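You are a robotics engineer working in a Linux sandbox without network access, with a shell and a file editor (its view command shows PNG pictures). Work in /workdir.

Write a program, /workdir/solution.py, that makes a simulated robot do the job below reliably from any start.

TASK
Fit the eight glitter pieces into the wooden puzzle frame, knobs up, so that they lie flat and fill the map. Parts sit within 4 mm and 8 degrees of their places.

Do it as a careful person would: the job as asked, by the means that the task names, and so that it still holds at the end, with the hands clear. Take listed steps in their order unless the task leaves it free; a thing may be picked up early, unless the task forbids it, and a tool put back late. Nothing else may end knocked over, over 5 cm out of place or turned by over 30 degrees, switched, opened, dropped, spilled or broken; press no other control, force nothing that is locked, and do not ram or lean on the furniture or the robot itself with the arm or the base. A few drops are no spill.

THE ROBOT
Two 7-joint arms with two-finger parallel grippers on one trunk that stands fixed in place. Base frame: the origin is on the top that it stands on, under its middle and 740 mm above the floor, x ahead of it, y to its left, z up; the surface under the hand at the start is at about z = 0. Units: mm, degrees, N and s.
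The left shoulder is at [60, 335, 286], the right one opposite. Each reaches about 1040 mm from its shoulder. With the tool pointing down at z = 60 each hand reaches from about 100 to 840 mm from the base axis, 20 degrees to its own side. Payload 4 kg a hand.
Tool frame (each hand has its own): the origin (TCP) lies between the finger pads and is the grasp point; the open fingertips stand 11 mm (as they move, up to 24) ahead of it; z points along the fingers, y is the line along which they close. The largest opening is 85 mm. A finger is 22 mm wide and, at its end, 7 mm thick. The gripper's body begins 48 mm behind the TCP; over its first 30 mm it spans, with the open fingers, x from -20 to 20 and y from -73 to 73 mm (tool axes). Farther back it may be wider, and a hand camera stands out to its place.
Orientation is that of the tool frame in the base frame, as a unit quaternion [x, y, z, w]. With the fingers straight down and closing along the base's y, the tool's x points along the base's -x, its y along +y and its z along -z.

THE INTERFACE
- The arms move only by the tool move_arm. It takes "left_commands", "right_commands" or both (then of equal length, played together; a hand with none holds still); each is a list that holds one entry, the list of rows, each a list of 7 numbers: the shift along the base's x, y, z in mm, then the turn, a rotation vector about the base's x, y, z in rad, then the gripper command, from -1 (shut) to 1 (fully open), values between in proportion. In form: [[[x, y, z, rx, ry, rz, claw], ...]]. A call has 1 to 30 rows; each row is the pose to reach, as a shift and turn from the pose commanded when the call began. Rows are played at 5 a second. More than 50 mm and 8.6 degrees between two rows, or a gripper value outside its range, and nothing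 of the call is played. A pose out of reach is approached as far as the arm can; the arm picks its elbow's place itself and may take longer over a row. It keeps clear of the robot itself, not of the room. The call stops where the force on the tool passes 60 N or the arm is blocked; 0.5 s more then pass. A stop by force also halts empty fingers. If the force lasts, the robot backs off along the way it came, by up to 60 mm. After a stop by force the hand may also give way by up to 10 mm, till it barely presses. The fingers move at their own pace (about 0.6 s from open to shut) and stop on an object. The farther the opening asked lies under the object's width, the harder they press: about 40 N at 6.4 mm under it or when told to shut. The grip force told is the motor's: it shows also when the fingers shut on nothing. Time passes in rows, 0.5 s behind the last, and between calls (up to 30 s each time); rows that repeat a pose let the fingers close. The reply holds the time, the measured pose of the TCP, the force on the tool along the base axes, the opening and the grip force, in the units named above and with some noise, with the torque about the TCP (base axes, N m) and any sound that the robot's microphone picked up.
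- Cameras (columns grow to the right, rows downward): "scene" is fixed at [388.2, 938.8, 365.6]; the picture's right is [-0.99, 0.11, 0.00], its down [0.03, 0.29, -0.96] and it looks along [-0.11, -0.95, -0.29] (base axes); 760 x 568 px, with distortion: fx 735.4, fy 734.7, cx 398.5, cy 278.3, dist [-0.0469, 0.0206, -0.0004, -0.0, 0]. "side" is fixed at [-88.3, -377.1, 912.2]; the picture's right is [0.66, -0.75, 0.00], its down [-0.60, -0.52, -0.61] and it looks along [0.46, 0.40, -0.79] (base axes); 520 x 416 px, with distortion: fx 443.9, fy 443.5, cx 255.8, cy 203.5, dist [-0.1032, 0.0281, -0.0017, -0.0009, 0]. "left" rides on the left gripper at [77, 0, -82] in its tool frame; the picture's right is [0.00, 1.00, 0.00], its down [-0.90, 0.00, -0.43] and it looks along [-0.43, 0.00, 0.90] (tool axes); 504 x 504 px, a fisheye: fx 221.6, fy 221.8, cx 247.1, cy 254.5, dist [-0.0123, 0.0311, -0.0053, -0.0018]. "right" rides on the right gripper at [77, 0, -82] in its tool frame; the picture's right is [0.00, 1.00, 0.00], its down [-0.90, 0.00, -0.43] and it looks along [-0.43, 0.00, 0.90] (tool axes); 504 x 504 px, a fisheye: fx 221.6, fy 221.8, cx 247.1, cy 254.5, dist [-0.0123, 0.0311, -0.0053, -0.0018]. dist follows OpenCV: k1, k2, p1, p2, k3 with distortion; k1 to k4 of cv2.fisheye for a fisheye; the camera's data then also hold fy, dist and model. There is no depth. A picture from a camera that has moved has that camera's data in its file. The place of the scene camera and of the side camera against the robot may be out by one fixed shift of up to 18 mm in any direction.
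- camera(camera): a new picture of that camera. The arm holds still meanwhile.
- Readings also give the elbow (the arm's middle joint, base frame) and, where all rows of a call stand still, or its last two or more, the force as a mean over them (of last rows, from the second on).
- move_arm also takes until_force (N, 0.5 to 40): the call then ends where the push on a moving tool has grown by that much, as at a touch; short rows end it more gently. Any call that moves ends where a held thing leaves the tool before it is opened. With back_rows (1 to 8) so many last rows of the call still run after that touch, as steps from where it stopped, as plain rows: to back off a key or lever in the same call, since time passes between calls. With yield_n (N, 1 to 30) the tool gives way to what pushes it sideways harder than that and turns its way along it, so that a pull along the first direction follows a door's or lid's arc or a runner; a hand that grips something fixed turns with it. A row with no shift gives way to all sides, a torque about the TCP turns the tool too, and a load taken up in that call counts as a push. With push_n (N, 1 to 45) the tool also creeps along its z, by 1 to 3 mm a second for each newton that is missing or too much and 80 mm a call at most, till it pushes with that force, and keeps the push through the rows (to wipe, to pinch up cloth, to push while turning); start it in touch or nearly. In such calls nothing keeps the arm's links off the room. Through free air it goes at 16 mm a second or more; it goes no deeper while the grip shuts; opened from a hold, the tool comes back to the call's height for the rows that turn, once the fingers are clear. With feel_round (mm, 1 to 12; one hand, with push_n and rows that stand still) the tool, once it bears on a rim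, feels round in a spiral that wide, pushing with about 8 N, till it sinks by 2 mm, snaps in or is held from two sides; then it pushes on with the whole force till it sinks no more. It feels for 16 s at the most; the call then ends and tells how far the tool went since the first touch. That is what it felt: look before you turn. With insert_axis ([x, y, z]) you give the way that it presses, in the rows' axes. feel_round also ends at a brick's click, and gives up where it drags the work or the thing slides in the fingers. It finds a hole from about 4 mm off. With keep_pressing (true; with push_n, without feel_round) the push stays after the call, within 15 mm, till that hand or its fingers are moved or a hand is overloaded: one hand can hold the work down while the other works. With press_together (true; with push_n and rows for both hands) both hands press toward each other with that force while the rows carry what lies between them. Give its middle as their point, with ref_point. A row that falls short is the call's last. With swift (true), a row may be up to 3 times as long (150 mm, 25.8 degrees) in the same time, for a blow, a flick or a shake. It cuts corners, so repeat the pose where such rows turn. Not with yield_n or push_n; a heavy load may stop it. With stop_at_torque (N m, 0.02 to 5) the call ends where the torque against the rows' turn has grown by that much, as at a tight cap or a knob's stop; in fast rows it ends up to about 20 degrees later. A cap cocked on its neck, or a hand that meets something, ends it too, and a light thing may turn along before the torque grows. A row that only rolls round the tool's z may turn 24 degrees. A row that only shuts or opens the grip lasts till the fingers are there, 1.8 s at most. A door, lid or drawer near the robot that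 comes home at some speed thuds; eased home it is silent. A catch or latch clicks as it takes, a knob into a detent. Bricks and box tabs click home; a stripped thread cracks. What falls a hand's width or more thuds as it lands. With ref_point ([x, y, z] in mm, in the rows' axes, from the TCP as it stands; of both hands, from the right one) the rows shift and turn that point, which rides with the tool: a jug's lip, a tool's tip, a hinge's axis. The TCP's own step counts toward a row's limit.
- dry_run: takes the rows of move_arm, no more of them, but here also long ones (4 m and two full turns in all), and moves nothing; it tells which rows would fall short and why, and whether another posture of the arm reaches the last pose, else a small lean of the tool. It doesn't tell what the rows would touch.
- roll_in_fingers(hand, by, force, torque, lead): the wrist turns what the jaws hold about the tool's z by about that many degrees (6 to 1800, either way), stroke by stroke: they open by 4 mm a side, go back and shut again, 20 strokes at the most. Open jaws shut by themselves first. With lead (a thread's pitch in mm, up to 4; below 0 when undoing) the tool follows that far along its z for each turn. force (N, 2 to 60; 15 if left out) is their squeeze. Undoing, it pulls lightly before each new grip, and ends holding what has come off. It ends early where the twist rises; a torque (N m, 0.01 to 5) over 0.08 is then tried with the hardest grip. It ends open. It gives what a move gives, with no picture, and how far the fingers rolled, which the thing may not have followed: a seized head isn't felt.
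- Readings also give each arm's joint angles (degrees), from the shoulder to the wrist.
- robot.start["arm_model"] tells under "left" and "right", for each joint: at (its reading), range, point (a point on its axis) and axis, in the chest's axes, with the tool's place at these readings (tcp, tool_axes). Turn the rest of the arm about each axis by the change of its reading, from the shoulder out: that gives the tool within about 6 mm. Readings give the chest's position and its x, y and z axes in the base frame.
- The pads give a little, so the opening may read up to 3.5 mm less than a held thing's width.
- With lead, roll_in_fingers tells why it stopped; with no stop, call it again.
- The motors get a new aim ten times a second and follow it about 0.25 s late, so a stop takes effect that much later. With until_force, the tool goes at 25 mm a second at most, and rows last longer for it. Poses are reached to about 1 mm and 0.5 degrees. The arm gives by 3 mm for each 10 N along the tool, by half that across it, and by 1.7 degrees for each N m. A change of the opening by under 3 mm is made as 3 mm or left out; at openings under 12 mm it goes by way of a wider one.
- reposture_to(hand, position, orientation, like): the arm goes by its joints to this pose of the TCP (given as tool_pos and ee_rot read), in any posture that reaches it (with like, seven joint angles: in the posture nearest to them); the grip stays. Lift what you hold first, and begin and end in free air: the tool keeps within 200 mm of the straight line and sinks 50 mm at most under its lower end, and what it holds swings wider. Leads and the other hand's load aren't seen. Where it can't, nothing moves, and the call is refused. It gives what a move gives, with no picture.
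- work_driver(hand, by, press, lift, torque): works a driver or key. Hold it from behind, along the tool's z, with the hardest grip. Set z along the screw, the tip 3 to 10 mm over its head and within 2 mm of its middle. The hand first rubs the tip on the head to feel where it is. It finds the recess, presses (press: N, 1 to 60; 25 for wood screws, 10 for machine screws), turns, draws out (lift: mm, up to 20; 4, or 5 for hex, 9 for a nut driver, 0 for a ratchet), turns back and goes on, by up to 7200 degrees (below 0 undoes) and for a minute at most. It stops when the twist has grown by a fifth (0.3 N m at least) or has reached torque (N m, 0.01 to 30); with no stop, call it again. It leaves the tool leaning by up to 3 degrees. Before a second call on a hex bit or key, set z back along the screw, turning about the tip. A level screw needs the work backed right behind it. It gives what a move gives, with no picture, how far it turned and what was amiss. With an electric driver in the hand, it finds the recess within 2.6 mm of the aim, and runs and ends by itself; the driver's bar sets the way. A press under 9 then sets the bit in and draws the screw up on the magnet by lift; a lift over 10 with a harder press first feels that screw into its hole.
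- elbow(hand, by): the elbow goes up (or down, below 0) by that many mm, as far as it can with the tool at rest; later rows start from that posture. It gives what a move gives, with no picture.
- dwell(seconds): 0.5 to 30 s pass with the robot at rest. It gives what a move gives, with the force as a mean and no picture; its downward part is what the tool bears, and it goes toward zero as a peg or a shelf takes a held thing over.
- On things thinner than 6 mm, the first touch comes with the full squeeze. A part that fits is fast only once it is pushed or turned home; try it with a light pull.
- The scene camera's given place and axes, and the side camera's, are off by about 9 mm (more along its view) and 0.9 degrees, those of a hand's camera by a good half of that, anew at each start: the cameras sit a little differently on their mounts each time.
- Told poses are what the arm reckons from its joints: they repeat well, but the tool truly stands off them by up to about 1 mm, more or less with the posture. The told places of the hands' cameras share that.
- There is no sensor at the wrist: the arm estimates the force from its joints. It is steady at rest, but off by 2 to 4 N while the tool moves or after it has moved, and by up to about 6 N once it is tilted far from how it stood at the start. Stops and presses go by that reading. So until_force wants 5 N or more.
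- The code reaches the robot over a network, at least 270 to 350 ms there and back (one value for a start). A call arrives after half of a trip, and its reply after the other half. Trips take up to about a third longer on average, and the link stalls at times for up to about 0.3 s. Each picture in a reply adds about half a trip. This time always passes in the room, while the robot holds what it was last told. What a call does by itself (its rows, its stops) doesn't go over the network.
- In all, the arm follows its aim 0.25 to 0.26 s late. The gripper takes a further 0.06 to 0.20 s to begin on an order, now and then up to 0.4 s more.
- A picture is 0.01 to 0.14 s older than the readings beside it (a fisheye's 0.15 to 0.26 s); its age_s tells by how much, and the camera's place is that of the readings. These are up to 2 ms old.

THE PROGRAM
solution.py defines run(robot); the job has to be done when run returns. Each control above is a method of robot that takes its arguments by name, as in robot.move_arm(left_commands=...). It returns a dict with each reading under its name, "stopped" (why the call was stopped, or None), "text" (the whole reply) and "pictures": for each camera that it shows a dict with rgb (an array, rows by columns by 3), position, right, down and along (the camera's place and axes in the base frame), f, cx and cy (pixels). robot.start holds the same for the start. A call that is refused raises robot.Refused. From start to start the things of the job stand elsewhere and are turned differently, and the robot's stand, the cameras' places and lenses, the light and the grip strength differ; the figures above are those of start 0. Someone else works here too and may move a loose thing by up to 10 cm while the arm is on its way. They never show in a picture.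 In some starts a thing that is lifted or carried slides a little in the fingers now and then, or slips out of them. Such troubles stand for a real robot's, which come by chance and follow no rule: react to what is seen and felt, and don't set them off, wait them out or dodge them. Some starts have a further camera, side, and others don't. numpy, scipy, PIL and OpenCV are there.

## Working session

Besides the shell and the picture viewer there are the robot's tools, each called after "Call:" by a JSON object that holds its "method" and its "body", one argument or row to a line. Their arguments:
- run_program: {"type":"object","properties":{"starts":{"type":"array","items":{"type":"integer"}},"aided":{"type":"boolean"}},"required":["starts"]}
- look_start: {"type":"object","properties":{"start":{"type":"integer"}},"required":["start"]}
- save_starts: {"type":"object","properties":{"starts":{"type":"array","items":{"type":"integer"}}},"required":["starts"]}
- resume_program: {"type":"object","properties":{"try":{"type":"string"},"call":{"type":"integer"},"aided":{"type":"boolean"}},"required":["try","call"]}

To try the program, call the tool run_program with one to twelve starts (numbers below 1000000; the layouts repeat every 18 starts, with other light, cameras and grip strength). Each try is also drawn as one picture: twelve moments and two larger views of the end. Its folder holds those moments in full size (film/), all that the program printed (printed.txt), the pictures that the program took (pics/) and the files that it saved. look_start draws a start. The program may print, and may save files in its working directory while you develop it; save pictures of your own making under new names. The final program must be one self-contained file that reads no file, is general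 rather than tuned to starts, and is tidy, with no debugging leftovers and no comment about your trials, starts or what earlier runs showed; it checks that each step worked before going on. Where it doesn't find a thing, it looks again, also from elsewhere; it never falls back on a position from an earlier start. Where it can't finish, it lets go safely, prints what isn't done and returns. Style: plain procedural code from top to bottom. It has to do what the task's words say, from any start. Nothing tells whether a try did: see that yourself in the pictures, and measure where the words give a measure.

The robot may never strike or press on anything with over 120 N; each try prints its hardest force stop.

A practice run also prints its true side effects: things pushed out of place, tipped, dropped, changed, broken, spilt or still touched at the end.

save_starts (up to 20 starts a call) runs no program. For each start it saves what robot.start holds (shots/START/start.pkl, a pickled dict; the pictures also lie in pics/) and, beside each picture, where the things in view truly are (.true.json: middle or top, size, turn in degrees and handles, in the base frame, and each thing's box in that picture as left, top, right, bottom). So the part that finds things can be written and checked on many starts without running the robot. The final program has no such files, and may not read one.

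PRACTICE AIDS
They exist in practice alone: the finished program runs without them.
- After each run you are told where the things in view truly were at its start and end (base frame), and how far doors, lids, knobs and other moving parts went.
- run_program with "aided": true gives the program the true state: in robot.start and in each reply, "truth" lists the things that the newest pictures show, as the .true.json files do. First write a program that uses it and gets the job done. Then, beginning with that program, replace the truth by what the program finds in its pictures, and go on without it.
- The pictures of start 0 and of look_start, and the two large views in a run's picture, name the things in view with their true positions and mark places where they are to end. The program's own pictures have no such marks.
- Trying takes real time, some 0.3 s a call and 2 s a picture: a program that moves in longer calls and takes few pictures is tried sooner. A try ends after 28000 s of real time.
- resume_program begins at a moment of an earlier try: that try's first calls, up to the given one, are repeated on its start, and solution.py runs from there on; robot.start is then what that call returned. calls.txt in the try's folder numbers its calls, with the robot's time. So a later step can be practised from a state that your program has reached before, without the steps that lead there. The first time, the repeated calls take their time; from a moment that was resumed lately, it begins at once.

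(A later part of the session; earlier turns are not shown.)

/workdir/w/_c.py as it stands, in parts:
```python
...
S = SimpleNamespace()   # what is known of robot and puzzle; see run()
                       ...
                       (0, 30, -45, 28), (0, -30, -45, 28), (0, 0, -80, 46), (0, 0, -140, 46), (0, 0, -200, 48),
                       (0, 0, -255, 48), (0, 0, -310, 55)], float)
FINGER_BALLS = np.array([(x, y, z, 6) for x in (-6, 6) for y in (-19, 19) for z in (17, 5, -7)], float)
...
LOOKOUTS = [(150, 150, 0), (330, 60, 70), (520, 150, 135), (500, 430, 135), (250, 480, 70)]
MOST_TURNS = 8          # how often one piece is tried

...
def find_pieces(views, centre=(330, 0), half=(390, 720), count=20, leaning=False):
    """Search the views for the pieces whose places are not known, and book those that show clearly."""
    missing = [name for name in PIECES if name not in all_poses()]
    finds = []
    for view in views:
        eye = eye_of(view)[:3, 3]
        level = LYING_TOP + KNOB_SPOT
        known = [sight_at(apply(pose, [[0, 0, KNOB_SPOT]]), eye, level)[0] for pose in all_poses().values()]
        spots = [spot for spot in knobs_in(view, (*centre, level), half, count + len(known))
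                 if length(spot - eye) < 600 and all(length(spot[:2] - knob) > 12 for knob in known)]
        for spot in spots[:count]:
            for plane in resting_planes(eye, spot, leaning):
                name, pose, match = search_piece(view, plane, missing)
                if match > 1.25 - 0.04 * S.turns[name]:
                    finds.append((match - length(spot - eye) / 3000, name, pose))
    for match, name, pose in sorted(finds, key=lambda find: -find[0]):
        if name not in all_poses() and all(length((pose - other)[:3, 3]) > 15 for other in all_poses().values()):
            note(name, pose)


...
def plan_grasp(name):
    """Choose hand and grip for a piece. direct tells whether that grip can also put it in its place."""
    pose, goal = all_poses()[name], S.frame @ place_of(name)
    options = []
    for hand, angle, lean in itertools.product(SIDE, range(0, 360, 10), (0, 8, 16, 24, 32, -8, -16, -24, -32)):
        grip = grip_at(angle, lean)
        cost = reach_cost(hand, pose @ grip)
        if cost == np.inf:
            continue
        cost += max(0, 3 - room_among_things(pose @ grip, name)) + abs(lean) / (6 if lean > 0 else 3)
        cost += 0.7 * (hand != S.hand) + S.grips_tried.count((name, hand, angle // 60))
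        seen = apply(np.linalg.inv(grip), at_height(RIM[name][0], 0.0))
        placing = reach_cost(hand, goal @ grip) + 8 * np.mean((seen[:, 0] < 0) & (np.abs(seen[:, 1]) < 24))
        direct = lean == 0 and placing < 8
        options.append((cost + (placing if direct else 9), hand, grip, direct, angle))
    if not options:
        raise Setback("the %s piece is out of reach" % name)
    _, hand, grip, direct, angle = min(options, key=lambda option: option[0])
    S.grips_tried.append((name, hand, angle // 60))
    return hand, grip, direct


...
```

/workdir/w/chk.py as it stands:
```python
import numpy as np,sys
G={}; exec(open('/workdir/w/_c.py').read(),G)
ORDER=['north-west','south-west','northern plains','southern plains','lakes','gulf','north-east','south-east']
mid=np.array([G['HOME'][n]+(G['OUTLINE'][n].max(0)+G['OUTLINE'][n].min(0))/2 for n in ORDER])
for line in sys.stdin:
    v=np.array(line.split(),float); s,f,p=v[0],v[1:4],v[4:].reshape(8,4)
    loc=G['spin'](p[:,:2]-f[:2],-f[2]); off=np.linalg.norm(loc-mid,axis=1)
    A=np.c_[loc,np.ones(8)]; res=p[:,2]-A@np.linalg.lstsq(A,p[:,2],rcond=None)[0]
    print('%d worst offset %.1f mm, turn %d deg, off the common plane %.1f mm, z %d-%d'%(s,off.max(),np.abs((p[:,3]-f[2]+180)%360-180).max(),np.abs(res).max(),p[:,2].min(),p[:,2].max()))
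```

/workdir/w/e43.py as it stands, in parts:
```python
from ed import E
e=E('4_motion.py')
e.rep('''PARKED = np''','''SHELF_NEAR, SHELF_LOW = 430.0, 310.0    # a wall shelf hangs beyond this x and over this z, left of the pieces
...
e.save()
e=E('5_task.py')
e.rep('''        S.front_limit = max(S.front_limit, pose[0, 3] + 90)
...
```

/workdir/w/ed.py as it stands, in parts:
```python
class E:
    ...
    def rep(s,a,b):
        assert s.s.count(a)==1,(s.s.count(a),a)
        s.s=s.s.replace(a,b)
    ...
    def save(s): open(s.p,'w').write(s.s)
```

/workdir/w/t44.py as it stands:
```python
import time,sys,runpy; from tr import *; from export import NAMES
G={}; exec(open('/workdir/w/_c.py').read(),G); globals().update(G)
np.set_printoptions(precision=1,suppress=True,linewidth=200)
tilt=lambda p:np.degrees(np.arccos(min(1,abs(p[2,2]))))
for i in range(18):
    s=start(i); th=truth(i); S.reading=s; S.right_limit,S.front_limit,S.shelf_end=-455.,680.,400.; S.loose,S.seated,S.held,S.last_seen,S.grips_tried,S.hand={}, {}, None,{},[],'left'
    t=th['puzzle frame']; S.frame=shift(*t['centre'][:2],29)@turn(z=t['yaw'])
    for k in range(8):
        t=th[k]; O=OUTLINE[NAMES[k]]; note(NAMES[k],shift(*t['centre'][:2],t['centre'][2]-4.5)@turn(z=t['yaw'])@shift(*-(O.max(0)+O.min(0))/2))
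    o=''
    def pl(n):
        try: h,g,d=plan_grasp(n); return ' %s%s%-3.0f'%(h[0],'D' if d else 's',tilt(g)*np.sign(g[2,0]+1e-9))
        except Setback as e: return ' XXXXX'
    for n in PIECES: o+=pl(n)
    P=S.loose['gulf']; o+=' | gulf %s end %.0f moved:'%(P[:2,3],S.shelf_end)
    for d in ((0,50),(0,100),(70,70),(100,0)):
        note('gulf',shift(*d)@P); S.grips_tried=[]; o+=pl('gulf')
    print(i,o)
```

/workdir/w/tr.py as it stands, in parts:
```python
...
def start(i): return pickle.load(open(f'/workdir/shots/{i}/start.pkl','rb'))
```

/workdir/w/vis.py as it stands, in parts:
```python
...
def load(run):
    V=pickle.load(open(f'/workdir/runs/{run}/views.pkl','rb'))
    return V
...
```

View /tmp/a.png

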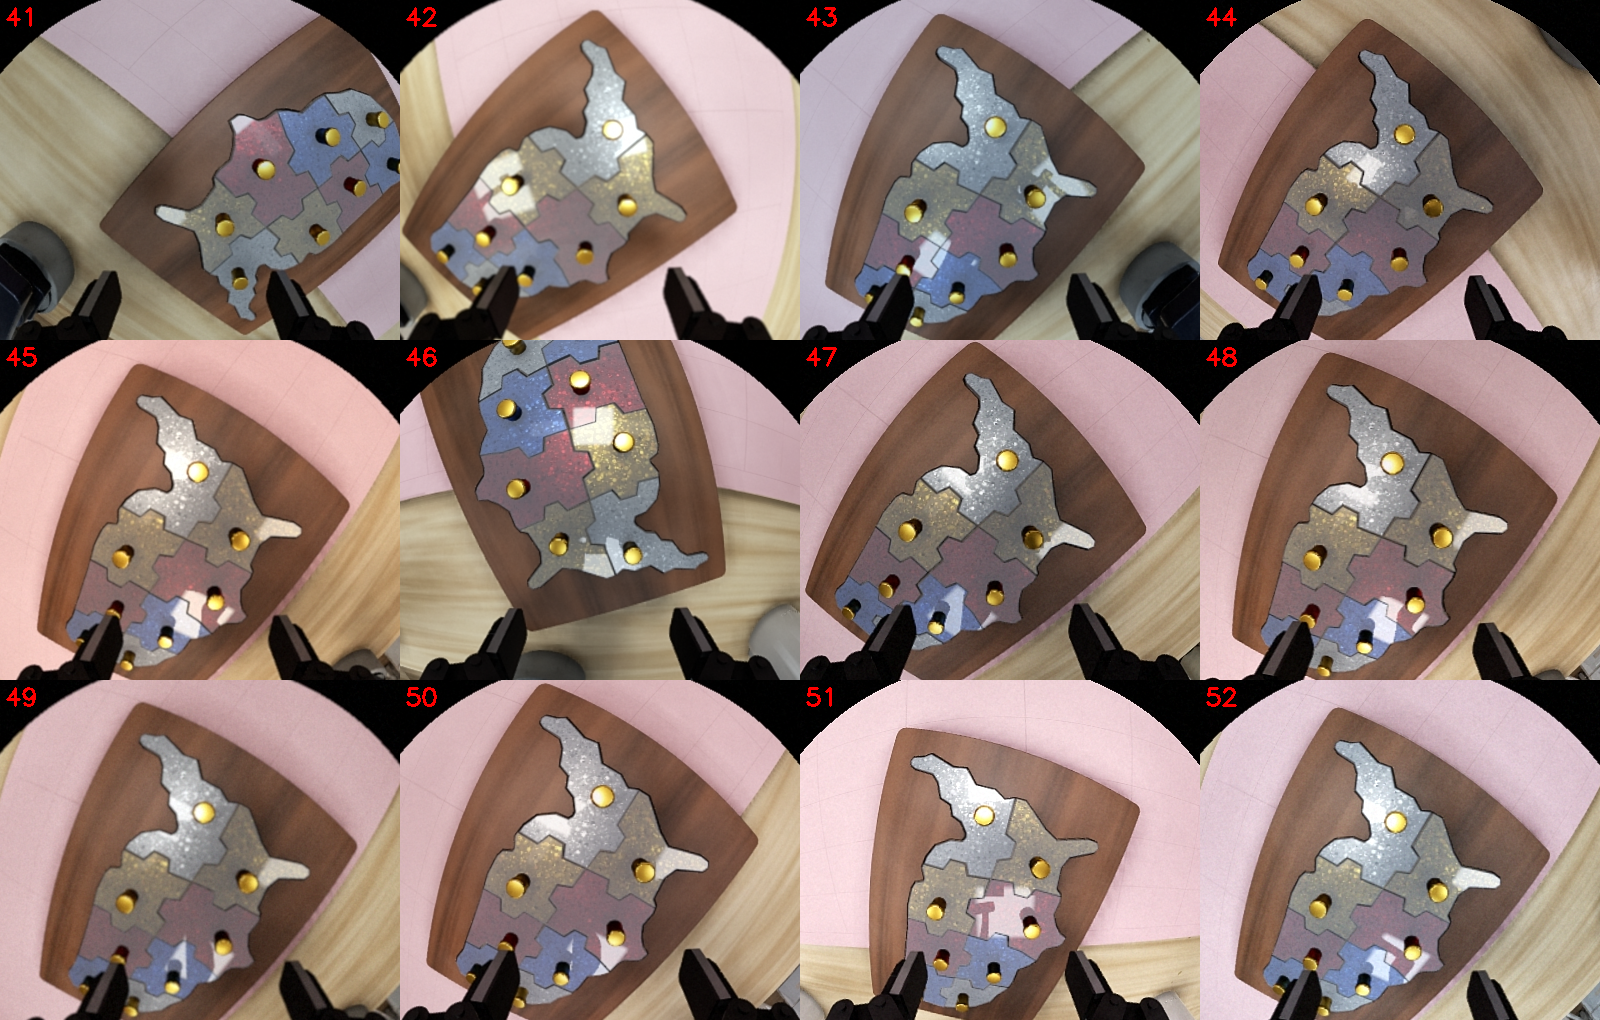

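Call:
{"method": "run_program", "body": {
  "starts": [53,54,55,56,57,58,71,72,73,74,75,76]
}}

```text
start 53: the program ran to its end; ended at 877 s after 436 calls; force stops 0; side effects: none; picture: runs/015_start53/film.png
truly, at the start (base frame, mm): puzzle frame middle [289.0, 1.0, 17.0], turned 14.0 degrees; puzzle piece middle [222.0, -413.0, 13.0], turned -82.0 degrees; puzzle piece middle [512.0, 166.0, 21.0], turned 97.0 degrees; puzzle piece middle [253.0, 337.0, 21.0], turned -158.0 degrees; puzzle piece middle [486.0, -217.0, 21.0], turned -32.0 degrees; puzzle piece middle [184.0, -217.0, 13.0], turned 167.0 degrees; puzzle piece middle [452.0, 359.0, 21.0], turned 115.0 degrees; puzzle piece middle [302.0, 221.0, 21.0], turned -140.0 degrees; puzzle piece middle [544.0, -344.0, 21.0], turned 60.0 degrees; work board middle [392.0, 3.0, 4.0], turned -86.0 degrees
truly, at the end (base frame, mm): puzzle frame middle [289.0, 1.0, 17.0], turned 14.0 degrees; puzzle piece middle [191.0, 13.0, 33.0], turned 14.0 degrees; puzzle piece middle [202.0, -39.0, 33.0], turned 14.0 degrees; puzzle piece middle [241.0, 18.0, 33.0], turned 15.0 degrees; puzzle piece middle [256.0, -38.0, 33.0], turned 14.0 degrees; puzzle piece middle [293.0, 34.0, 34.0], turned 14.0 degrees; puzzle piece middle [306.0, -32.0, 34.0], turned 14.0 degrees; puzzle piece middle [359.0, 56.0, 35.0], turned 14.0 degrees; puzzle piece middle [366.0, -18.0, 35.0], turned 14.0 degrees
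All eight pieces lie in the frame.

start 54: the program ran to its end; ended at 916 s after 440 calls; force stops 0; side effects: none; picture: runs/015_start54/film.png
truly, at the start (base frame, mm): puzzle frame middle [250.0, 19.0, 17.0], turned 10.0 degrees; puzzle piece middle [232.0, -313.0, 21.0], turned -85.0 degrees; puzzle piece middle [496.0, 51.0, 21.0], turned 18.0 degrees; puzzle piece middle [296.0, 387.0, 21.0], turned -8.0 degrees; puzzle piece middle [511.0, -74.0, 21.0], turned -151.0 degrees; puzzle piece middle [308.0, -190.0, 21.0], turned -117.0 degrees; puzzle piece middle [467.0, 405.0, 21.0], turned -94.0 degrees; puzzle piece middle [352.0, 246.0, 21.0], turned -61.0 degrees; puzzle piece middle [507.0, -297.0, 21.0], turned -177.0 degrees; work board middle [386.0, 37.0, 4.0], turned -93.0 degrees
truly, at the end (base frame, mm): puzzle frame middle [250.0, 19.0, 17.0], turned 10.0 degrees; puzzle piece middle [152.0, 38.0, 32.0], turned 10.0 degrees; puzzle piece middle [159.0, -14.0, 32.0], turned 10.0 degrees; puzzle piece middle [203.0, 39.0, 33.0], turned 10.0 degrees; puzzle piece middle [215.0, -17.0, 33.0], turned 10.0 degrees; puzzle piece middle [256.0, 52.0, 34.0], turned 10.0 degrees; puzzle piece middle [265.0, -15.0, 34.0], turned 10.0 degrees; puzzle piece middle [323.0, 70.0, 35.0], turned 10.0 degrees; puzzle piece middle [325.0, -6.0, 35.0], turned 10.0 degrees
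Setback: the left arm stopped: stopped in row 4 (left hand): the held thing left the tool; the commanded pose is now the measured one
Setback: the left arm stopped: stopped in row 5 (left hand): the held thing left the tool; the commanded pose is now the measured one
Setback: the left arm stopped: stopped (left hand): the held thing left the tool; the commanded pose is now the measured one
Setback: the north-west piece can't be made out in the fingers
Setback: the left arm stopped: stopped in row 7 (left hand): the held thing left the tool; the commanded pose is now the measured one
All eight pieces lie in the frame.

start 55: the program ran to its end; ended at 856 s after 404 calls; force stops 0; side effects: none; picture: runs/015_start55/film.png
truly, at the start (base frame, mm): puzzle frame middle [347.0, -58.0, 19.0], turned -90.0 degrees; puzzle piece middle [259.0, -463.0, 21.0], turned 138.0 degrees; puzzle piece middle [509.0, 126.0, 21.0], turned 9.0 degrees; puzzle piece middle [322.0, 331.0, 21.0], turned 46.0 degrees; puzzle piece middle [464.0, -287.0, 21.0], turned 2.0 degrees; puzzle piece middle [223.0, -337.0, 21.0], turned -102.0 degrees; puzzle piece middle [499.0, 365.0, 19.0], turned -7.0 degrees; puzzle piece middle [200.0, 242.0, 19.0], turned 28.0 degrees; puzzle piece middle [504.0, -431.0, 21.0], turned -27.0 degrees; work board middle [390.0, -58.0, 4.0], turned -90.0 degrees
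truly, at the end (base frame, mm): puzzle frame middle [347.0, -58.0, 19.0], turned -90.0 degrees; puzzle piece middle [383.0, 35.0, 35.0], turned -90.0 degrees; puzzle piece middle [330.0, 36.0, 35.0], turned -91.0 degrees; puzzle piece middle [376.0, -15.0, 35.0], turned -90.0 degrees; puzzle piece middle [318.0, -16.0, 35.0], turned -90.0 degrees; puzzle piece middle [379.0, -70.0, 35.0], turned -90.0 degrees; puzzle piece middle [312.0, -66.0, 35.0], turned -90.0 degrees; puzzle piece middle [384.0, -139.0, 35.0], turned -90.0 degrees; puzzle piece middle [310.0, -127.0, 35.0], turned -90.0 degrees
Setback: the north-east piece is not where it was
Setback: the right arm stopped: it fell short
Setback: the right arm stopped: it fell short
Setback: the right arm finds no way to a pose
Setback: the right arm stopped: it fell short
All eight pieces lie in the frame.

start 56: the program ran to its end; ended at 797 s after 378 calls; force stops 0; side effects: none; picture: runs/015_start56/film.png
truly, at the start (base frame, mm): puzzle frame middle [214.0, -131.0, 18.0], turned 84.0 degrees; puzzle piece middle [254.0, -524.0, 21.0], turned -170.0 degrees; puzzle piece middle [443.0, 110.0, 21.0], turned 166.0 degrees; puzzle piece middle [260.0, 161.0, 21.0], turned -50.0 degrees; puzzle piece middle [412.0, -20.0, 21.0], turned -169.0 degrees; puzzle piece middle [211.0, -421.0, 21.0], turned 109.0 degrees; puzzle piece middle [336.0, 289.0, 21.0], turned 26.0 degrees; puzzle piece middle [115.0, 100.0, 18.0], turned 27.0 degrees; puzzle piece middle [349.0, -513.0, 21.0], turned -153.0 degrees; work board middle [326.0, -120.0, 4.0], turned -87.0 degrees
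truly, at the end (base frame, mm): puzzle frame middle [214.0, -131.0, 18.0], turned 84.0 degrees; puzzle piece middle [168.0, -219.0, 33.0], turned 84.0 degrees; puzzle piece middle [220.0, -226.0, 34.0], turned 84.0 degrees; puzzle piece middle [180.0, -170.0, 33.0], turned 84.0 degrees; puzzle piece middle [239.0, -175.0, 34.0], turned 84.0 degrees; puzzle piece middle [184.0, -116.0, 34.0], turned 84.0 degrees; puzzle piece middle [250.0, -126.0, 35.0], turned 84.0 degrees; puzzle piece middle [185.0, -46.0, 34.0], turned 84.0 degrees; puzzle piece middle [257.0, -65.0, 35.0], turned 84.0 degrees
Setback: the lakes piece is not where it was
All eight pieces lie in the frame.

start 57: the program ran to its end; ended at 818 s after 397 calls; force stops 0; side effects: none; picture: runs/015_start57/film.png
truly, at the start (base frame, mm): puzzle frame middle [276.0, -168.0, 17.0], turned 81.0 degrees; puzzle piece middle [312.0, -427.0, 21.0], turned -44.0 degrees; puzzle piece middle [540.0, 45.0, 21.0], turned -153.0 degrees; puzzle piece middle [246.0, 298.0, 21.0], turned 66.0 degrees; puzzle piece middle [527.0, -310.0, 21.0], turned 82.0 degrees; puzzle piece middle [211.0, -419.0, 20.0], turned 68.0 degrees; puzzle piece middle [448.0, 281.0, 21.0], turned -143.0 degrees; puzzle piece middle [212.0, 117.0, 19.0], turned 22.0 degrees; puzzle piece middle [491.0, -507.0, 21.0], turned 163.0 degrees; work board middle [396.0, -104.0, 4.0], turned -91.0 degrees
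truly, at the end (base frame, mm): puzzle frame middle [276.0, -168.0, 17.0], turned 81.0 degrees; puzzle piece middle [225.0, -254.0, 33.0], turned 81.0 degrees; puzzle piece middle [277.0, -265.0, 34.0], turned 80.0 degrees; puzzle piece middle [240.0, -205.0, 33.0], turned 81.0 degrees; puzzle piece middle [298.0, -213.0, 34.0], turned 80.0 degrees; puzzle piece middle [246.0, -151.0, 33.0], turned 81.0 degrees; puzzle piece middle [312.0, -165.0, 35.0], turned 80.0 degrees; puzzle piece middle [251.0, -82.0, 33.0], turned 81.0 degrees; puzzle piece middle [323.0, -105.0, 35.0], turned 81.0 degrees
All eight pieces lie in the frame.

start 58: the program ran to its end; ended at 713 s after 348 calls; force stops 0; side effects: none; picture: runs/015_start58/film.png
truly, at the start (base frame, mm): puzzle frame middle [246.0, -19.0, 19.0], turned -106.0 degrees; puzzle piece middle [151.0, -409.0, 18.0], turned -148.0 degrees; puzzle piece middle [484.0, 118.0, 21.0], turned 32.0 degrees; puzzle piece middle [292.0, 228.0, 21.0], turned 177.0 degrees; puzzle piece middle [463.0, -146.0, 21.0], turned 108.0 degrees; puzzle piece middle [46.0, -175.0, 13.0], turned 96.0 degrees; puzzle piece middle [457.0, 321.0, 21.0], turned 125.0 degrees; puzzle piece middle [138.0, 212.0, 18.0], turned 87.0 degrees; puzzle piece middle [458.0, -474.0, 21.0], turned 145.0 degrees; work board middle [342.0, -74.0, 4.0], turned -89.0 degrees
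truly, at the end (base frame, mm): puzzle frame middle [246.0, -20.0, 19.0], turned -106.0 degrees; puzzle piece middle [306.0, 59.0, 35.0], turned -105.0 degrees; puzzle piece middle [255.0, 76.0, 35.0], turned -107.0 degrees; puzzle piece middle [285.0, 14.0, 35.0], turned -105.0 degrees; puzzle piece middle [228.0, 28.0, 35.0], turned -106.0 degrees; puzzle piece middle [273.0, -39.0, 35.0], turned -106.0 degrees; puzzle piece middle [209.0, -18.0, 35.0], turned -106.0 degrees; puzzle piece middle [259.0, -107.0, 35.0], turned -106.0 degrees; puzzle piece middle [191.0, -76.0, 35.0], turned -106.0 degrees
All eight pieces lie in the frame.

start 71: the program ran to its end; ended at 756 s after 390 calls; force stops 0; side effects: none; picture: runs/015_start71/film.png
truly, at the start (base frame, mm): puzzle frame middle [289.0, 1.0, 17.0], turned 14.0 degrees; puzzle piece middle [222.0, -413.0, 13.0], turned -82.0 degrees; puzzle piece middle [512.0, 166.0, 21.0], turned 97.0 degrees; puzzle piece middle [253.0, 337.0, 21.0], turned -158.0 degrees; puzzle piece middle [486.0, -217.0, 21.0], turned -32.0 degrees; puzzle piece middle [184.0, -217.0, 13.0], turned 167.0 degrees; puzzle piece middle [452.0, 359.0, 21.0], turned 115.0 degrees; puzzle piece middle [302.0, 221.0, 21.0], turned -140.0 degrees; puzzle piece middle [544.0, -344.0, 21.0], turned 60.0 degrees; work board middle [392.0, 3.0, 4.0], turned -86.0 degrees
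truly, at the end (base frame, mm): puzzle frame middle [289.0, 1.0, 17.0], turned 14.0 degrees; puzzle piece middle [190.0, 13.0, 33.0], turned 14.0 degrees; puzzle piece middle [202.0, -39.0, 33.0], turned 14.0 degrees; puzzle piece middle [241.0, 17.0, 33.0], turned 15.0 degrees; puzzle piece middle [256.0, -39.0, 33.0], turned 14.0 degrees; puzzle piece middle [293.0, 34.0, 34.0], turned 14.0 degrees; puzzle piece middle [306.0, -31.0, 34.0], turned 15.0 degrees; puzzle piece middle [358.0, 57.0, 35.0], turned 14.0 degrees; puzzle piece middle [365.0, -18.0, 35.0], turned 15.0 degrees
All eight pieces lie in the frame.

start 72: the program ran to its end; ended at 763 s after 362 calls; force stops 0; side effects: none; picture: runs/015_start72/film.png
truly, at the start (base frame, mm): puzzle frame middle [250.0, 19.0, 17.0], turned 10.0 degrees; puzzle piece middle [232.0, -313.0, 21.0], turned -85.0 degrees; puzzle piece middle [496.0, 51.0, 21.0], turned 18.0 degrees; puzzle piece middle [296.0, 387.0, 21.0], turned -8.0 degrees; puzzle piece middle [511.0, -74.0, 21.0], turned -151.0 degrees; puzzle piece middle [308.0, -190.0, 21.0], turned -117.0 degrees; puzzle piece middle [467.0, 405.0, 21.0], turned -94.0 degrees; puzzle piece middle [352.0, 246.0, 21.0], turned -61.0 degrees; puzzle piece middle [507.0, -297.0, 21.0], turned -177.0 degrees; work board middle [386.0, 37.0, 4.0], turned -93.0 degrees
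truly, at the end (base frame, mm): puzzle frame middle [250.0, 19.0, 17.0], turned 10.0 degrees; puzzle piece middle [153.0, 38.0, 32.0], turned 10.0 degrees; puzzle piece middle [159.0, -15.0, 32.0], turned 10.0 degrees; puzzle piece middle [203.0, 39.0, 33.0], turned 10.0 degrees; puzzle piece middle [215.0, -18.0, 33.0], turned 10.0 degrees; puzzle piece middle [256.0, 52.0, 34.0], turned 10.0 degrees; puzzle piece middle [265.0, -15.0, 34.0], turned 10.0 degrees; puzzle piece middle [323.0, 69.0, 35.0], turned 10.0 degrees; puzzle piece middle [325.0, -5.0, 35.0], turned 10.0 degrees
Setback: the south-west piece is not where it was
All eight pieces lie in the frame.

start 73: the program ran to its end; ended at 780 s after 368 calls; force stops 0; side effects: none; picture: runs/015_start73/film.png
truly, at the start (base frame, mm): puzzle frame middle [347.0, -58.0, 19.0], turned -90.0 degrees; puzzle piece middle [258.0, -463.0, 21.0], turned 138.0 degrees; puzzle piece middle [509.0, 126.0, 21.0], turned 9.0 degrees; puzzle piece middle [322.0, 331.0, 21.0], turned 45.0 degrees; puzzle piece middle [464.0, -288.0, 21.0], turned 2.0 degrees; puzzle piece middle [223.0, -337.0, 21.0], turned -102.0 degrees; puzzle piece middle [499.0, 364.0, 19.0], turned -7.0 degrees; puzzle piece middle [201.0, 242.0, 19.0], turned 28.0 degrees; puzzle piece middle [503.0, -431.0, 21.0], turned -27.0 degrees; work board middle [390.0, -58.0, 4.0], turned -90.0 degrees
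truly, at the end (base frame, mm): puzzle frame middle [347.0, -58.0, 19.0], turned -90.0 degrees; puzzle piece middle [383.0, 34.0, 35.0], turned -90.0 degrees; puzzle piece middle [330.0, 36.0, 35.0], turned -90.0 degrees; puzzle piece middle [376.0, -15.0, 35.0], turned -90.0 degrees; puzzle piece middle [318.0, -17.0, 35.0], turned -90.0 degrees; puzzle piece middle [378.0, -70.0, 35.0], turned -90.0 degrees; puzzle piece middle [312.0, -67.0, 35.0], turned -90.0 degrees; puzzle piece middle [383.0, -138.0, 35.0], turned -90.0 degrees; puzzle piece middle [310.0, -127.0, 35.0], turned -90.0 degrees
All eight pieces lie in the frame.

start 74: the program ran to its end; ended at 864 s after 400 calls; force stops 0; side effects: none; picture: runs/015_start74/film.png
truly, at the start (base frame, mm): puzzle frame middle [214.0, -131.0, 18.0], turned 84.0 degrees; puzzle piece middle [254.0, -524.0, 21.0], turned -170.0 degrees; puzzle piece middle [443.0, 110.0, 21.0], turned 166.0 degrees; puzzle piece middle [260.0, 161.0, 21.0], turned -50.0 degrees; puzzle piece middle [412.0, -20.0, 21.0], turned -169.0 degrees; puzzle piece middle [211.0, -421.0, 21.0], turned 109.0 degrees; puzzle piece middle [336.0, 289.0, 21.0], turned 26.0 degrees; puzzle piece middle [115.0, 100.0, 18.0], turned 27.0 degrees; puzzle piece middle [349.0, -513.0, 21.0], turned -153.0 degrees; work board middle [326.0, -120.0, 4.0], turned -87.0 degrees
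truly, at the end (base frame, mm): puzzle frame middle [214.0, -131.0, 18.0], turned 84.0 degrees; puzzle piece middle [169.0, -219.0, 33.0], turned 84.0 degrees; puzzle piece middle [220.0, -226.0, 34.0], turned 84.0 degrees; puzzle piece middle [181.0, -171.0, 33.0], turned 84.0 degrees; puzzle piece middle [239.0, -175.0, 34.0], turned 84.0 degrees; puzzle piece middle [184.0, -117.0, 34.0], turned 85.0 degrees; puzzle piece middle [250.0, -126.0, 35.0], turned 84.0 degrees; puzzle piece middle [185.0, -47.0, 34.0], turned 85.0 degrees; puzzle piece middle [258.0, -65.0, 35.0], turned 84.0 degrees
Setback: the northern plains piece is not where it was
All eight pieces lie in the frame.

start 75: the program ran to its end; ended at 944 s after 456 calls; force stops 0; side effects: none; picture: runs/015_start75/film.png
truly, at the start (base frame, mm): puzzle frame middle [275.0, -168.0, 17.0], turned 81.0 degrees; puzzle piece middle [311.0, -427.0, 21.0], turned -44.0 degrees; puzzle piece middle [540.0, 45.0, 21.0], turned -153.0 degrees; puzzle piece middle [246.0, 298.0, 21.0], turned 66.0 degrees; puzzle piece middle [526.0, -310.0, 21.0], turned 82.0 degrees; puzzle piece middle [210.0, -419.0, 20.0], turned 68.0 degrees; puzzle piece middle [448.0, 281.0, 21.0], turned -143.0 degrees; puzzle piece middle [212.0, 117.0, 19.0], turned 22.0 degrees; puzzle piece middle [491.0, -507.0, 21.0], turned 163.0 degrees; work board middle [396.0, -104.0, 4.0], turned -91.0 degrees
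truly, at the end (base frame, mm): puzzle frame middle [275.0, -168.0, 17.0], turned 81.0 degrees; puzzle piece middle [225.0, -254.0, 33.0], turned 81.0 degrees; puzzle piece middle [277.0, -265.0, 34.0], turned 80.0 degrees; puzzle piece middle [240.0, -206.0, 33.0], turned 81.0 degrees; puzzle piece middle [298.0, -213.0, 34.0], turned 80.0 degrees; puzzle piece middle [246.0, -152.0, 33.0], turned 81.0 degrees; puzzle piece middle [312.0, -165.0, 35.0], turned 81.0 degrees; puzzle piece middle [251.0, -83.0, 33.0], turned 81.0 degrees; puzzle piece middle [323.0, -105.0, 35.0], turned 81.0 degrees
Setback: the left arm stopped: stopped in row 5 (left hand): the held thing left the tool; the commanded pose is now the measured one
Setback: the left arm stopped: stopped (left hand): the held thing left the tool; the commanded pose is now the measured one
Setback: the left arm stopped: stopped (left hand): the held thing left the tool; the commanded pose is now the measured one
All eight pieces lie in the frame.

start 76: the program ran to its end; ended at 815 s after 397 calls; force stops 0; side effects: none; picture: runs/015_start76/film.png
truly, at the start (base frame, mm): puzzle frame middle [246.0, -20.0, 19.0], turned -106.0 degrees; puzzle piece middle [151.0, -409.0, 18.0], turned -148.0 degrees; puzzle piece middle [484.0, 118.0, 21.0], turned 31.0 degrees; puzzle piece middle [293.0, 228.0, 21.0], turned 177.0 degrees; puzzle piece middle [463.0, -146.0, 21.0], turned 108.0 degrees; puzzle piece middle [45.0, -175.0, 13.0], turned 96.0 degrees; puzzle piece middle [457.0, 321.0, 21.0], turned 125.0 degrees; puzzle piece middle [138.0, 212.0, 18.0], turned 87.0 degrees; puzzle piece middle [457.0, -474.0, 21.0], turned 145.0 degrees; work board middle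 [342.0, -74.0, 4.0], turned -89.0 degrees
truly, at the end (base frame, mm): puzzle frame middle [246.0, -20.0, 19.0], turned -106.0 degrees; puzzle piece middle [306.0, 59.0, 35.0], turned -106.0 degrees; puzzle piece middle [256.0, 75.0, 35.0], turned -106.0 degrees; puzzle piece middle [285.0, 14.0, 35.0], turned -105.0 degrees; puzzle piece middle [228.0, 28.0, 35.0], turned -106.0 degrees; puzzle piece middle [273.0, -39.0, 35.0], turned -106.0 degrees; puzzle piece middle [209.0, -19.0, 35.0], turned -106.0 degrees; puzzle piece middle [259.0, -107.0, 35.0], turned -106.0 degrees; puzzle piece middle [191.0, -77.0, 35.0], turned -106.0 degrees
Setback: the left arm stopped: stopped (left hand): the held thing left the tool; the commanded pose is now the measured one
Setback: the right arm stopped: stopped in row 6 (right hand): the held thing left the tool; the commanded pose is now the measured one
Setback: the left arm stopped: it fell short
All eight pieces lie in the frame.
```

```bash
cd /workdir; python3 w/chk.py <<'EOF'
53 289 1 14 191 13 33 14 202 -39 33 14 241 18 33 15 256 -38 33 14 293 34 34 14 306 -32 34 14 359 56 35 14 366 -18 35 14
54 250 19 10 152 38 32 10 159 -14 32 10 203 39 33 10 215 -17 33 10 256 52 34 10 265 -15 34 10 323 70 35 10 325 -6 35 10
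55 347 -58 -90 383 35 35 -90 330 36 35 -91 376 -15 35 -90 318 -16 35 -90 379 -70 35 -90 312 -66 35 -90 384 -139 35 -90 310 -127 35 -90
56 214 -131 84 168 -219 33 84 220 -226 34 84 180 -170 33 84 239 -175 34 84 184 -116 34 84 250 -126 35 84 185 -46 34 84 257 -65 35 84
57 276 -168 81 225 -254 33 81 277 -265 34 80 240 -205 33 81 298 -213 34 80 246 -151 33 81 312 -165 35 80 251 -82 33 81 323 -105 35 81
58 246 -20 -106 306 59 35 -105 255 76 35 -107 285 14 35 -105 228 28 35 -106 273 -39 35 -106 209 -18 35 -106 259 -107 35 -106 191 -76 35 -106
71 289 1 14 190 13 33 14 202 -39 33 14 241 17 33 15 256 -39 33 14 293 34 34 14 306 -31 34 15 358 57 35 14 365 -18 35 15
72 250 19 10 153 38 32 10 159 -15 32 10 203 39 33 10 215 -18 33 10 256 52 34 10 265 -15 34 10 323 69 35 10 325 -5 35 10
73 347 -58 -90 383 34 35 -90 330 36 35 -90 376 -15 35 -90 318 -17 35 -90 378 -70 35 -90 312 -67 35 -90 383 -138 35 -90 310 -127 35 -90
74 214 -131 84 169 -219 33 84 220 -226 34 84 181 -171 33 84 239 -175 34 84 184 -117 34 85 250 -126 35 84 185 -47 34 85 258 -65 35 84
75 275 -168 81 225 -254 33 81 277 -265 34 80 240 -206 33 81 298 -213 34 80 246 -152 33 81 312 -165 35 81 251 -83 33 81 323 -105 35 81
76 246 -20 -106 306 59 35 -106 256 75 35 -106 285 14 35 -105 228 28 35 -106 273 -39 35 -106 209 -19 35 -106 259 -107 35 -106 191 -77 35 -106
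EOF
cat > w/cams.py <<'EOF'
import sys,glob,json,numpy as np
G={}; exec(open('/workdir/w/_c.py').read(),G)
np.set_printoptions(precision=0,suppress=True,linewidth=200)
d,a,b=sys.argv[1],int(sys.argv[2]),int(sys.argv[3])
for f in sorted(glob.glob('/workdir/runs/%s/pics/*.json'%d),key=lambda f:int(f.split('/')[-1].split('_')[0])):
    if 'true' in f: continue
    n,h=f.split('/')[-1][:-5].split('_'); p=json.load(open(f))
    if a<=int(n)<=b and h in('left','right'):
        T=np.eye(4); T[:3,:3]=np.column_stack([p['right'],p['down'],p['along']]); T[:3,3]=p['position']; T=T@np.linalg.inv(G['CAMERA_SEAT'])
        print(n,h,T[:3,3],'head %.0f'%G['heading'](T),'z',T[:3,2]*100,G['inverse'](h,T,0))
EOF
python3 w/cams.py 015_start55 40 125
```

```text
53 worst offset 1.0 mm, turn 1 deg, off the common plane 0.4 mm, z 33-35
54 worst offset 1.5 mm, turn 0 deg, off the common plane 0.1 mm, z 32-35
55 worst offset 1.0 mm, turn 1 deg, off the common plane 0.0 mm, z 35-35
56 worst offset 1.7 mm, turn 0 deg, off the common plane 0.4 mm, z 33-35
57 worst offset 1.8 mm, turn 1 deg, off the common plane 0.4 mm, z 33-35
58 worst offset 1.2 mm, turn 1 deg, off the common plane 0.0 mm, z 35-35
71 worst offset 1.3 mm, turn 1 deg, off the common plane 0.4 mm, z 33-35
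72 worst offset 1.3 mm, turn 0 deg, off the common plane 0.1 mm, z 32-35
73 worst offset 1.4 mm, turn 0 deg, off the common plane 0.0 mm, z 35-35
74 worst offset 1.7 mm, turn 1 deg, off the common plane 0.4 mm, z 33-35
75 worst offset 1.3 mm, turn 1 deg, off the common plane 0.4 mm, z 33-35
76 worst offset 1.2 mm, turn 1 deg, off the common plane 0.0 mm, z 35-35
043 right [316. -91. 110.] head 45 z [   0.   -1. -100.] [ 43.  23.   0. 121.   0.  37.   1.]
047 right [309. -37. 150.] head -30 z [-22.  13. -97.] [ 39.  25.   0. 108. -17.  53. -57.]
051 right [336. -16. 139.] head -75 z [   0.   -0. -100.] [  49.   26.    0.  106.    0.   47. -124.]
055 right [300. 275. 115.] head -151 z [ 10.  -2. -99.] [ 71.  56.   0.  53.   6.  70. 135.]
060 right [208. 228.  67.] head -152 z [ 12.   1. -99.] [ 79.  48.   0.  79.   9.  51. 124.]
066 right [ 88. 196. 111.] head 11 z [-14.  -4. -99.] [ 82.  43.   0.  82.  -9.  60. -66.]
071 right [105. 173. 108.] head 61 z [  -2.    1. -100.] [ 84.  38.   0.  91.  -2.  51. -22.]
085 right [ 88. 197. 110.] head 12 z [-14.  -4. -99.] [ 83.  42.   0.  82.  -9.  59. -66.]
091 right [251. 281. 110.] head -168 z [-42.  -8. -91.] [ 63.  71.   0.  24. -20. 100. 127.]
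096 right [163. 262.  63.] head -168 z [-41.  -8. -91.] [ 70.  63.   0.  52. -21.  79. 129.]
105 right [163. 263. 101.] head -168 z [-41.  -9. -91.] [ 70.  61.   0.  50. -21.  84. 127.]
117 right [271. 100. 117.] head 90 z [  -0.    1. -100.] [64. 35.  0. 96. -0. 49. 27.]
121 right [270. 199.  69.] head 90 z [   0.    1. -100.] [68. 48.  0. 78. -0. 53. 22.]
```

```bash
cd /workdir; sed -n 42,100p runs/015_start55/calls.txt | awk '{printf "%s:%s:%s ", $1,$2,$4}'; cp solution.py w/final_v5.py; cmp solution.py w/clean_v5.py; cat > solution.py <<'EOF'
import numpy as np, cv2
def run(robot):
    print(robot.start['text'])
    for c in ('scene',):
        p=robot.camera(camera=c)['pictures'][c]
        cv2.imwrite('my_%s.png'%c,p['rgb'][...,::-1])
EOF
```

```text
42:117.2:move_arm 43:118.9:move_arm 44:120.2:dwell 45:120.6:camera 46:124.8:move_arm 47:135.4:reposture_to 48:138.6:reposture_to 49:139.9:dwell 50:140.2:camera 51:141.5:move_arm 52:145.6:reposture_to 53:146.9:dwell 54:147.2:camera 55:149.1:move_arm 56:157.7:reposture_to 57:165.3:reposture_to 58:166.6:reposture_to 59:173.8:reposture_to 60:180.0:reposture_to 61:181.3:dwell 62:181.6:camera 63:183.0:move_arm 64:195.1:reposture_to 65:199.9:reposture_to 66:201.3:dwell 67:201.6:camera 68:203.4:move_arm 69:205.1:move_arm 70:206.3:dwell 71:206.7:camera 72:208.7:move_arm 73:209.7:move_arm 74:211.9:move_arm 75:213.5:move_arm 76:215.2:move_arm 77:217.2:move_arm 78:218.5:dwell 79:218.8:camera 80:230.3:reposture_to 81:232.7:move_arm 82:235.7:move_arm 83:237.1:move_arm 84:238.9:move_arm 85:240.7:move_arm 86:242.3:move_arm 87:251.4:reposture_to 88:252.7:dwell 89:253.0:camera 90:254.8:move_arm 91:256.6:move_arm 92:258.0:dwell 93:258.3:camera 94:260.3:move_arm 95:261.3:move_arm 96:263.6:move_arm 97:265.0:move_arm 98:266.6:move_arm 99:268.4:move_arm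 100:269.8:dwell 
```

Call:
{"method": "resume_program", "body": {
  "try": "015_start55",
  "call": 51
}}

```text
start 55: the program ran to its end; ended at 142 s after 1 calls; force stops 0; side effects: none; picture: runs/016_start55/film.png
truly, at the start (base frame, mm): puzzle frame middle [347.0, -58.0, 19.0], turned -90.0 degrees; puzzle piece middle [259.0, -463.0, 21.0], turned 138.0 degrees; puzzle piece middle [509.0, 126.0, 21.0], turned 9.0 degrees; puzzle piece middle [322.0, 331.0, 21.0], turned 46.0 degrees; puzzle piece middle [464.0, -287.0, 21.0], turned 2.0 degrees; puzzle piece middle [223.0, -337.0, 21.0], turned -102.0 degrees; puzzle piece middle [499.0, 365.0, 19.0], turned -7.0 degrees; puzzle piece middle [200.0, 242.0, 19.0], turned 28.0 degrees; puzzle piece middle [504.0, -431.0, 21.0], turned -27.0 degrees; work board middle [390.0, -58.0, 4.0], turned -90.0 degrees
truly, at the end (base frame, mm): puzzle frame middle [347.0, -58.0, 19.0], turned -90.0 degrees; puzzle piece middle [259.0, -463.0, 21.0], turned 138.0 degrees; puzzle piece middle [509.0, 126.0, 21.0], turned 9.0 degrees; puzzle piece middle [322.0, 331.0, 21.0], turned 46.0 degrees; puzzle piece middle [464.0, -287.0, 21.0], turned 2.0 degrees; puzzle piece middle [223.0, -337.0, 21.0], turned -102.0 degrees; puzzle piece middle [499.0, 365.0, 19.0], turned -7.0 degrees; puzzle piece middle [138.0, 273.0, 13.0], turned 31.0 degrees; puzzle piece middle [504.0, -431.0, 21.0], turned -27.0 degrees; work board middle [390.0, -58.0, 4.0], turned -90.0 degrees
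time: 141.5
left_tool_pos: [353.5, 331.0, 560.1]
left_ee_rot: [0.992, 0.002, 0.13, 0.001]
left_contact_force: [0.1, -0.3, 0.5]
left_ft_torque: [-0.08, -0.13, 0.09]
left_width: 85.1
left_gripper_force: 0.1
left_joint angles: [3.4, -8.1, 3.1, 68.2, 0.4, 105.0, -0.4]
left_elbow: [1.1, 339.1, 702.1]
right_tool_pos: [101.6, 209.2, 109.5]
right_ee_rot: [0.992, 0.1, -0.076, 0.01]
right_contact_force: [0.8, -2.8, 0.1]
right_ft_torque: [0.39, 0.21, -0.01]
right_width: 85.1
right_gripper_force: 0.1
right_joint angles: [80.4, 44.2, -0.6, 78.9, -8.9, 60.5, -64.7]
right_elbow: [113.9, -40.9, 587.0]
right hand out of reach, approached as far as the arm can: row 1 (row 1: the arm would meet the robot's body; short by 4.0 mm and 0.0 degrees)
right joints allow a turn about the tool's z of: [130.0, -50.0]
chest position: [-0.1, -0.2, 285.9]
chest axes: [[1.0, 0.0, 0.0], [0.0, 1.0, 0.0], [0.0, 0.0, 1.0]]
```

Call:
{"method": "resume_program", "body": {
  "try": "015_start55",
  "call": 55
}}

```text
start 55: the program ran to its end; ended at 150 s after 1 calls; force stops 0; side effects: none; picture: runs/017_start55/film.png
truly, at the start (base frame, mm): puzzle frame middle [347.0, -58.0, 19.0], turned -90.0 degrees; puzzle piece middle [259.0, -463.0, 21.0], turned 138.0 degrees; puzzle piece middle [509.0, 126.0, 21.0], turned 9.0 degrees; puzzle piece middle [322.0, 331.0, 21.0], turned 46.0 degrees; puzzle piece middle [464.0, -287.0, 21.0], turned 2.0 degrees; puzzle piece middle [223.0, -337.0, 21.0], turned -102.0 degrees; puzzle piece middle [499.0, 365.0, 19.0], turned -7.0 degrees; puzzle piece middle [200.0, 242.0, 19.0], turned 28.0 degrees; puzzle piece middle [504.0, -431.0, 21.0], turned -27.0 degrees; work board middle [390.0, -58.0, 4.0], turned -90.0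 degrees
truly, at the end (base frame, mm): puzzle frame middle [347.0, -58.0, 19.0], turned -90.0 degrees; puzzle piece middle [259.0, -463.0, 21.0], turned 138.0 degrees; puzzle piece middle [509.0, 126.0, 21.0], turned 9.0 degrees; puzzle piece middle [322.0, 331.0, 21.0], turned 46.0 degrees; puzzle piece middle [464.0, -287.0, 21.0], turned 2.0 degrees; puzzle piece middle [223.0, -337.0, 21.0], turned -102.0 degrees; puzzle piece middle [499.0, 365.0, 19.0], turned -7.0 degrees; puzzle piece middle [138.0, 273.0, 13.0], turned 31.0 degrees; puzzle piece middle [504.0, -431.0, 21.0], turned -27.0 degrees; work board middle [390.0, -58.0, 4.0], turned -90.0 degrees; standing a letter middle [245.0, 273.0, -314.0], turned -90.0 degrees
time: 149.1
left_tool_pos: [353.5, 331.1, 560.1]
left_ee_rot: [0.992, 0.002, 0.13, 0.001]
left_contact_force: [-0.1, -0.3, 0.5]
left_ft_torque: [-0.09, -0.15, 0.07]
left_width: 85.1
left_gripper_force: 0.1
left_joint angles: [3.4, -8.1, 3.1, 68.2, 0.4, 105.0, -0.4]
left_elbow: [1.1, 339.1, 702.1]
right_tool_pos: [139.3, 234.9, 102.4]
right_ee_rot: [0.858, 0.513, -0.003, 0.0]
right_contact_force: [-0.8, -2.4, 1.5]
right_ft_torque: [0.25, -0.2, 0.16]
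right_width: 85.1
right_gripper_force: 0.1
right_joint angles: [81.5, 46.3, -0.5, 75.3, 0.1, 58.7, -20.2]
right_elbow: [109.9, -29.9, 577.0]
right hand out of reach, approached as far as the arm can: row 4 (row 4: the arm would meet the robot's body; short by 9.0 mm and 0.0 degrees)
right joints allow a turn about the tool's z of: [0.0, -10.0]
chest position: [-0.1, -0.2, 285.9]
chest axes: [[1.0, 0.0, 0.0], [0.0, 1.0, 0.0], [0.0, 0.0, 1.0]]
```

```bash
cd /workdir/w; cp final_v5.py ../solution.py; cat > e45.py <<'EOF'
from ed import E
e=E('4_motion.py')
e.rep('''(0, 0, -255, 48), (0, 0, -310, 55)], float)''','''(0, 0, -255, 48), (0, 0, -310, 55), (0, 50, -45, 26), (0, -50, -45, 26)], float)''')
e.save()
e=E('5_task.py')
e.rep('MOST_TURNS = 8          #','MOST_TURNS = 12         #')
e.rep('1.25 - 0.04 * S.turns[name]','1.25 - 0.03 * S.turns[name]')
e.rep('S.grips_tried.count((name, hand, angle // 60))','1.5 * S.grips_tried.count((name, hand, angle // 60))')
e.save()
EOF
python3 e45.py; cp _c.py _c_old.py; cat src/[0-5]_*.py | grep -v '^ *trace(' > _c.py
cat > t46.py <<'EOF'
import numpy as np
for f in ('_c_old.py','_c.py'):
    G={}; exec(open(f).read(),G); S=G['S']; S.right_limit,S.front_limit,S.shelf_end=-455.,680.,400.
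    out=[]
    for p,q in (((101.6,209.2,109.5),(0.992,0.1,-0.076,0.01)),((139.3,234.9,102.4),(0.858,0.513,-0.003,0.0))):
        T=G['shift'](*p); T[:3,:3]=G['Rotation'].from_quat(q).as_matrix(); out.append(G['hand_room'](T))
    T=G['shift'](183,-348,115)@G['turn'](z=-83)@G['DOWN']; out.append(G['hand_room'](T))
    print(f,np.round(out,1))
EOF
python3 t46.py; python3 t44.py | cut -c1-120; python3 cams.py 015_start76 95 190 | cut -c1-120
```

```text
_c_old.py [19.5 -4.   2.8]
_c.py [ 4.9 -4.   0.9]
0  rD0   rD0   lD0   lD0   ls8   lD0   lD0   lD0   | gulf [459.7 401.4] end 501 moved: ls-8  ls32  ls24  lD0  
1  rD0   rD0   lD0   lD0   lD0   rD0   rs8   lD0   | gulf [502.2 357.5] end 458 moved: ls-8  ls32  ls24  lD0  
2  rD0   rD0   ls16  lD0   lD0   lD0   rs0   lD0   | gulf [342.8 284.5] end 400 moved: lD0   lD0   ls-8  lD0  
3  rD0   rD0   ls16  lD0   rs0   rD0   rs8   lD0   | gulf [440.5 284.2] end 400 moved: lD0   ls-16 ls-8  lD0  
4  rD0   rD0   lD0   lD0   rD0   lD0   ls32  lD0   | gulf [460.4 328.4] end 428 moved: ls-8  ls32  ls24  lD0  
5  lD0   rD0   lD0   lD0   rD0   rD0   ls24  lD0   | gulf [416.3 316.3] end 416 moved: ls-8  ls32  ls24  lD0  
6  rD0   rD0   lD0   lD0   ls8   lD0   lD0   lD0   | gulf [498.7 385.3] end 524 moved: lD0   ls-8  lD0   lD0  
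7  rD0   rD0   lD0   lD0   ls8   rD0   ls0   ls0   | gulf [398.4 527.4] end 627 moved: lD0   ls24  ls24  lD0  
8  rD0   rD0   lD0   lD0   rs8   lD0   lD0   lD0   | gulf [399.9 468.7] end 569 moved: ls8   ls24  ls24  lD0  
9  rD0   rD0   ls16  lD0   rs8   lD0   rD0   lD0   | gulf [372.2 362.4] end 462 moved: lD0   ls-8  ls24  lD0  
10  lD0   rD0   lD0   lD0   lD0   rD0   lD0   lD0   | gulf [468.  234.9] end 474 moved: lD0   lD0   lD0   lD0  
11  rD0   rD0   lD0   lD0   rD0   rD0   lD0   lD0   | gulf [458.6 415. ] end 515 moved: ls-8  ls32  ls24  lD0  
12  rD0   rD0   lD0   lD0   ls8   lD0   rD0   lD0   | gulf [433.9 227.1] end 462 moved: lD0   lD0   lD0   lD0  
13  rD0   rD0   lD0   lD0   rD0   rD0   lD0   lD0   | gulf [513.4 294.3] end 406 moved: lD0   ls32  ls-8  lD0  
14  rD0   rD0   ls16  lD0   lD0   rD0   ls-8  lD0   | gulf [406.7 295.1] end 400 moved: lD0   ls-16 ls24  lD0  
15  rD0   rD0   lD0   lD0   rD0   lD0   rD0   rD0   | gulf [476.  377.4] end 477 moved: ls-8  ls32  ls24  lD0  
16  rD0   rD0   lD0   lD0   lD0   rD0   rs8   lD0   | gulf [476.5 128.7] end 400 moved: lD0   lD0   lD0   lD0  
17  rD0   rD0   lD0   lD0   rD0   rD0   ls16  lD0   | gulf [456.7 365.7] end 466 moved: ls-8  ls32  ls24  lD0  
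096 right [ 365. -482.  118.] head 34 z [  -4.   -2. -100.] [-25.  22.   0. 120.   3.  39.  57.]
101 right [ 458. -483.   68.] head 35 z [  -1.   -0. -100.] [-21.  35.   0. 108.   0.  37.  55.]
110 right [ 458. -483.   98.] head 35 z [  -0.   -1. -100.] [-21.  31.   0. 107.   1.  41.  55.]
114 right [199. -71.  97.] head 144 z [  -1.    0. -100.] [ 61.  20.   0. 131.  -1.  29.  84.]
118 right [199. -70.  66.] head 144 z [   0.    1. -100.] [ 62.  25.   0. 134.  -0.  21.  83.]
129 right [291.   2. 105.] head 135 z [   0.   -0. -100.] [ 55.  29.   0. 111.   0.  40.  80.]
133 right [ 252. -111.  105.] head 120 z [   0.    0. -100.] [ 49.  18.   0. 131.   0.  30.  71.]
139 left [ -50. -178.  116.] head -3 z [  -1.    4. -100.] [102.  40.   0.  85.  -1.  57. -97.]
143 left [  44. -180.   60.] head -3 z [  -2.    3. -100.] [ 91.  44.   0.  90.  -2.  48. -86.]
152 left [  43. -179.   98.] head -4 z [  -1.    1. -100.] [ 91.  40.   0.  90.  -1.  51. -87.]
161 left [154. -91. 170.] head -90 z [  -0.   -0. -100.] [ 77.  25.   0. 101.  -0.  54.  13.]
165 left [  35. -182.  111.] head 8 z [   8.   -3. -100.] [  96.   38.    0.   90.    6.   51. -108.]
169 left [ 132. -168.   64.] head 8 z [   7.   -1. -100.] [ 84.  42.   0.  95.   5.  43. -96.]
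178 left [ 133. -168.   98.] head 8 z [ 10.   0. -99.] [ 85.  39.   0.  92.   8.  49. -98.]
181 left [276. -34.  98.] head -105 z [   1.    0. -100.] [ 60.  31.   0. 108.   1.  40.  44.]
186 left [277. -35.  69.] head -104 z [   1.    1. -100.] [ 60.  35.   0. 109.   2.  36.  43.]
```

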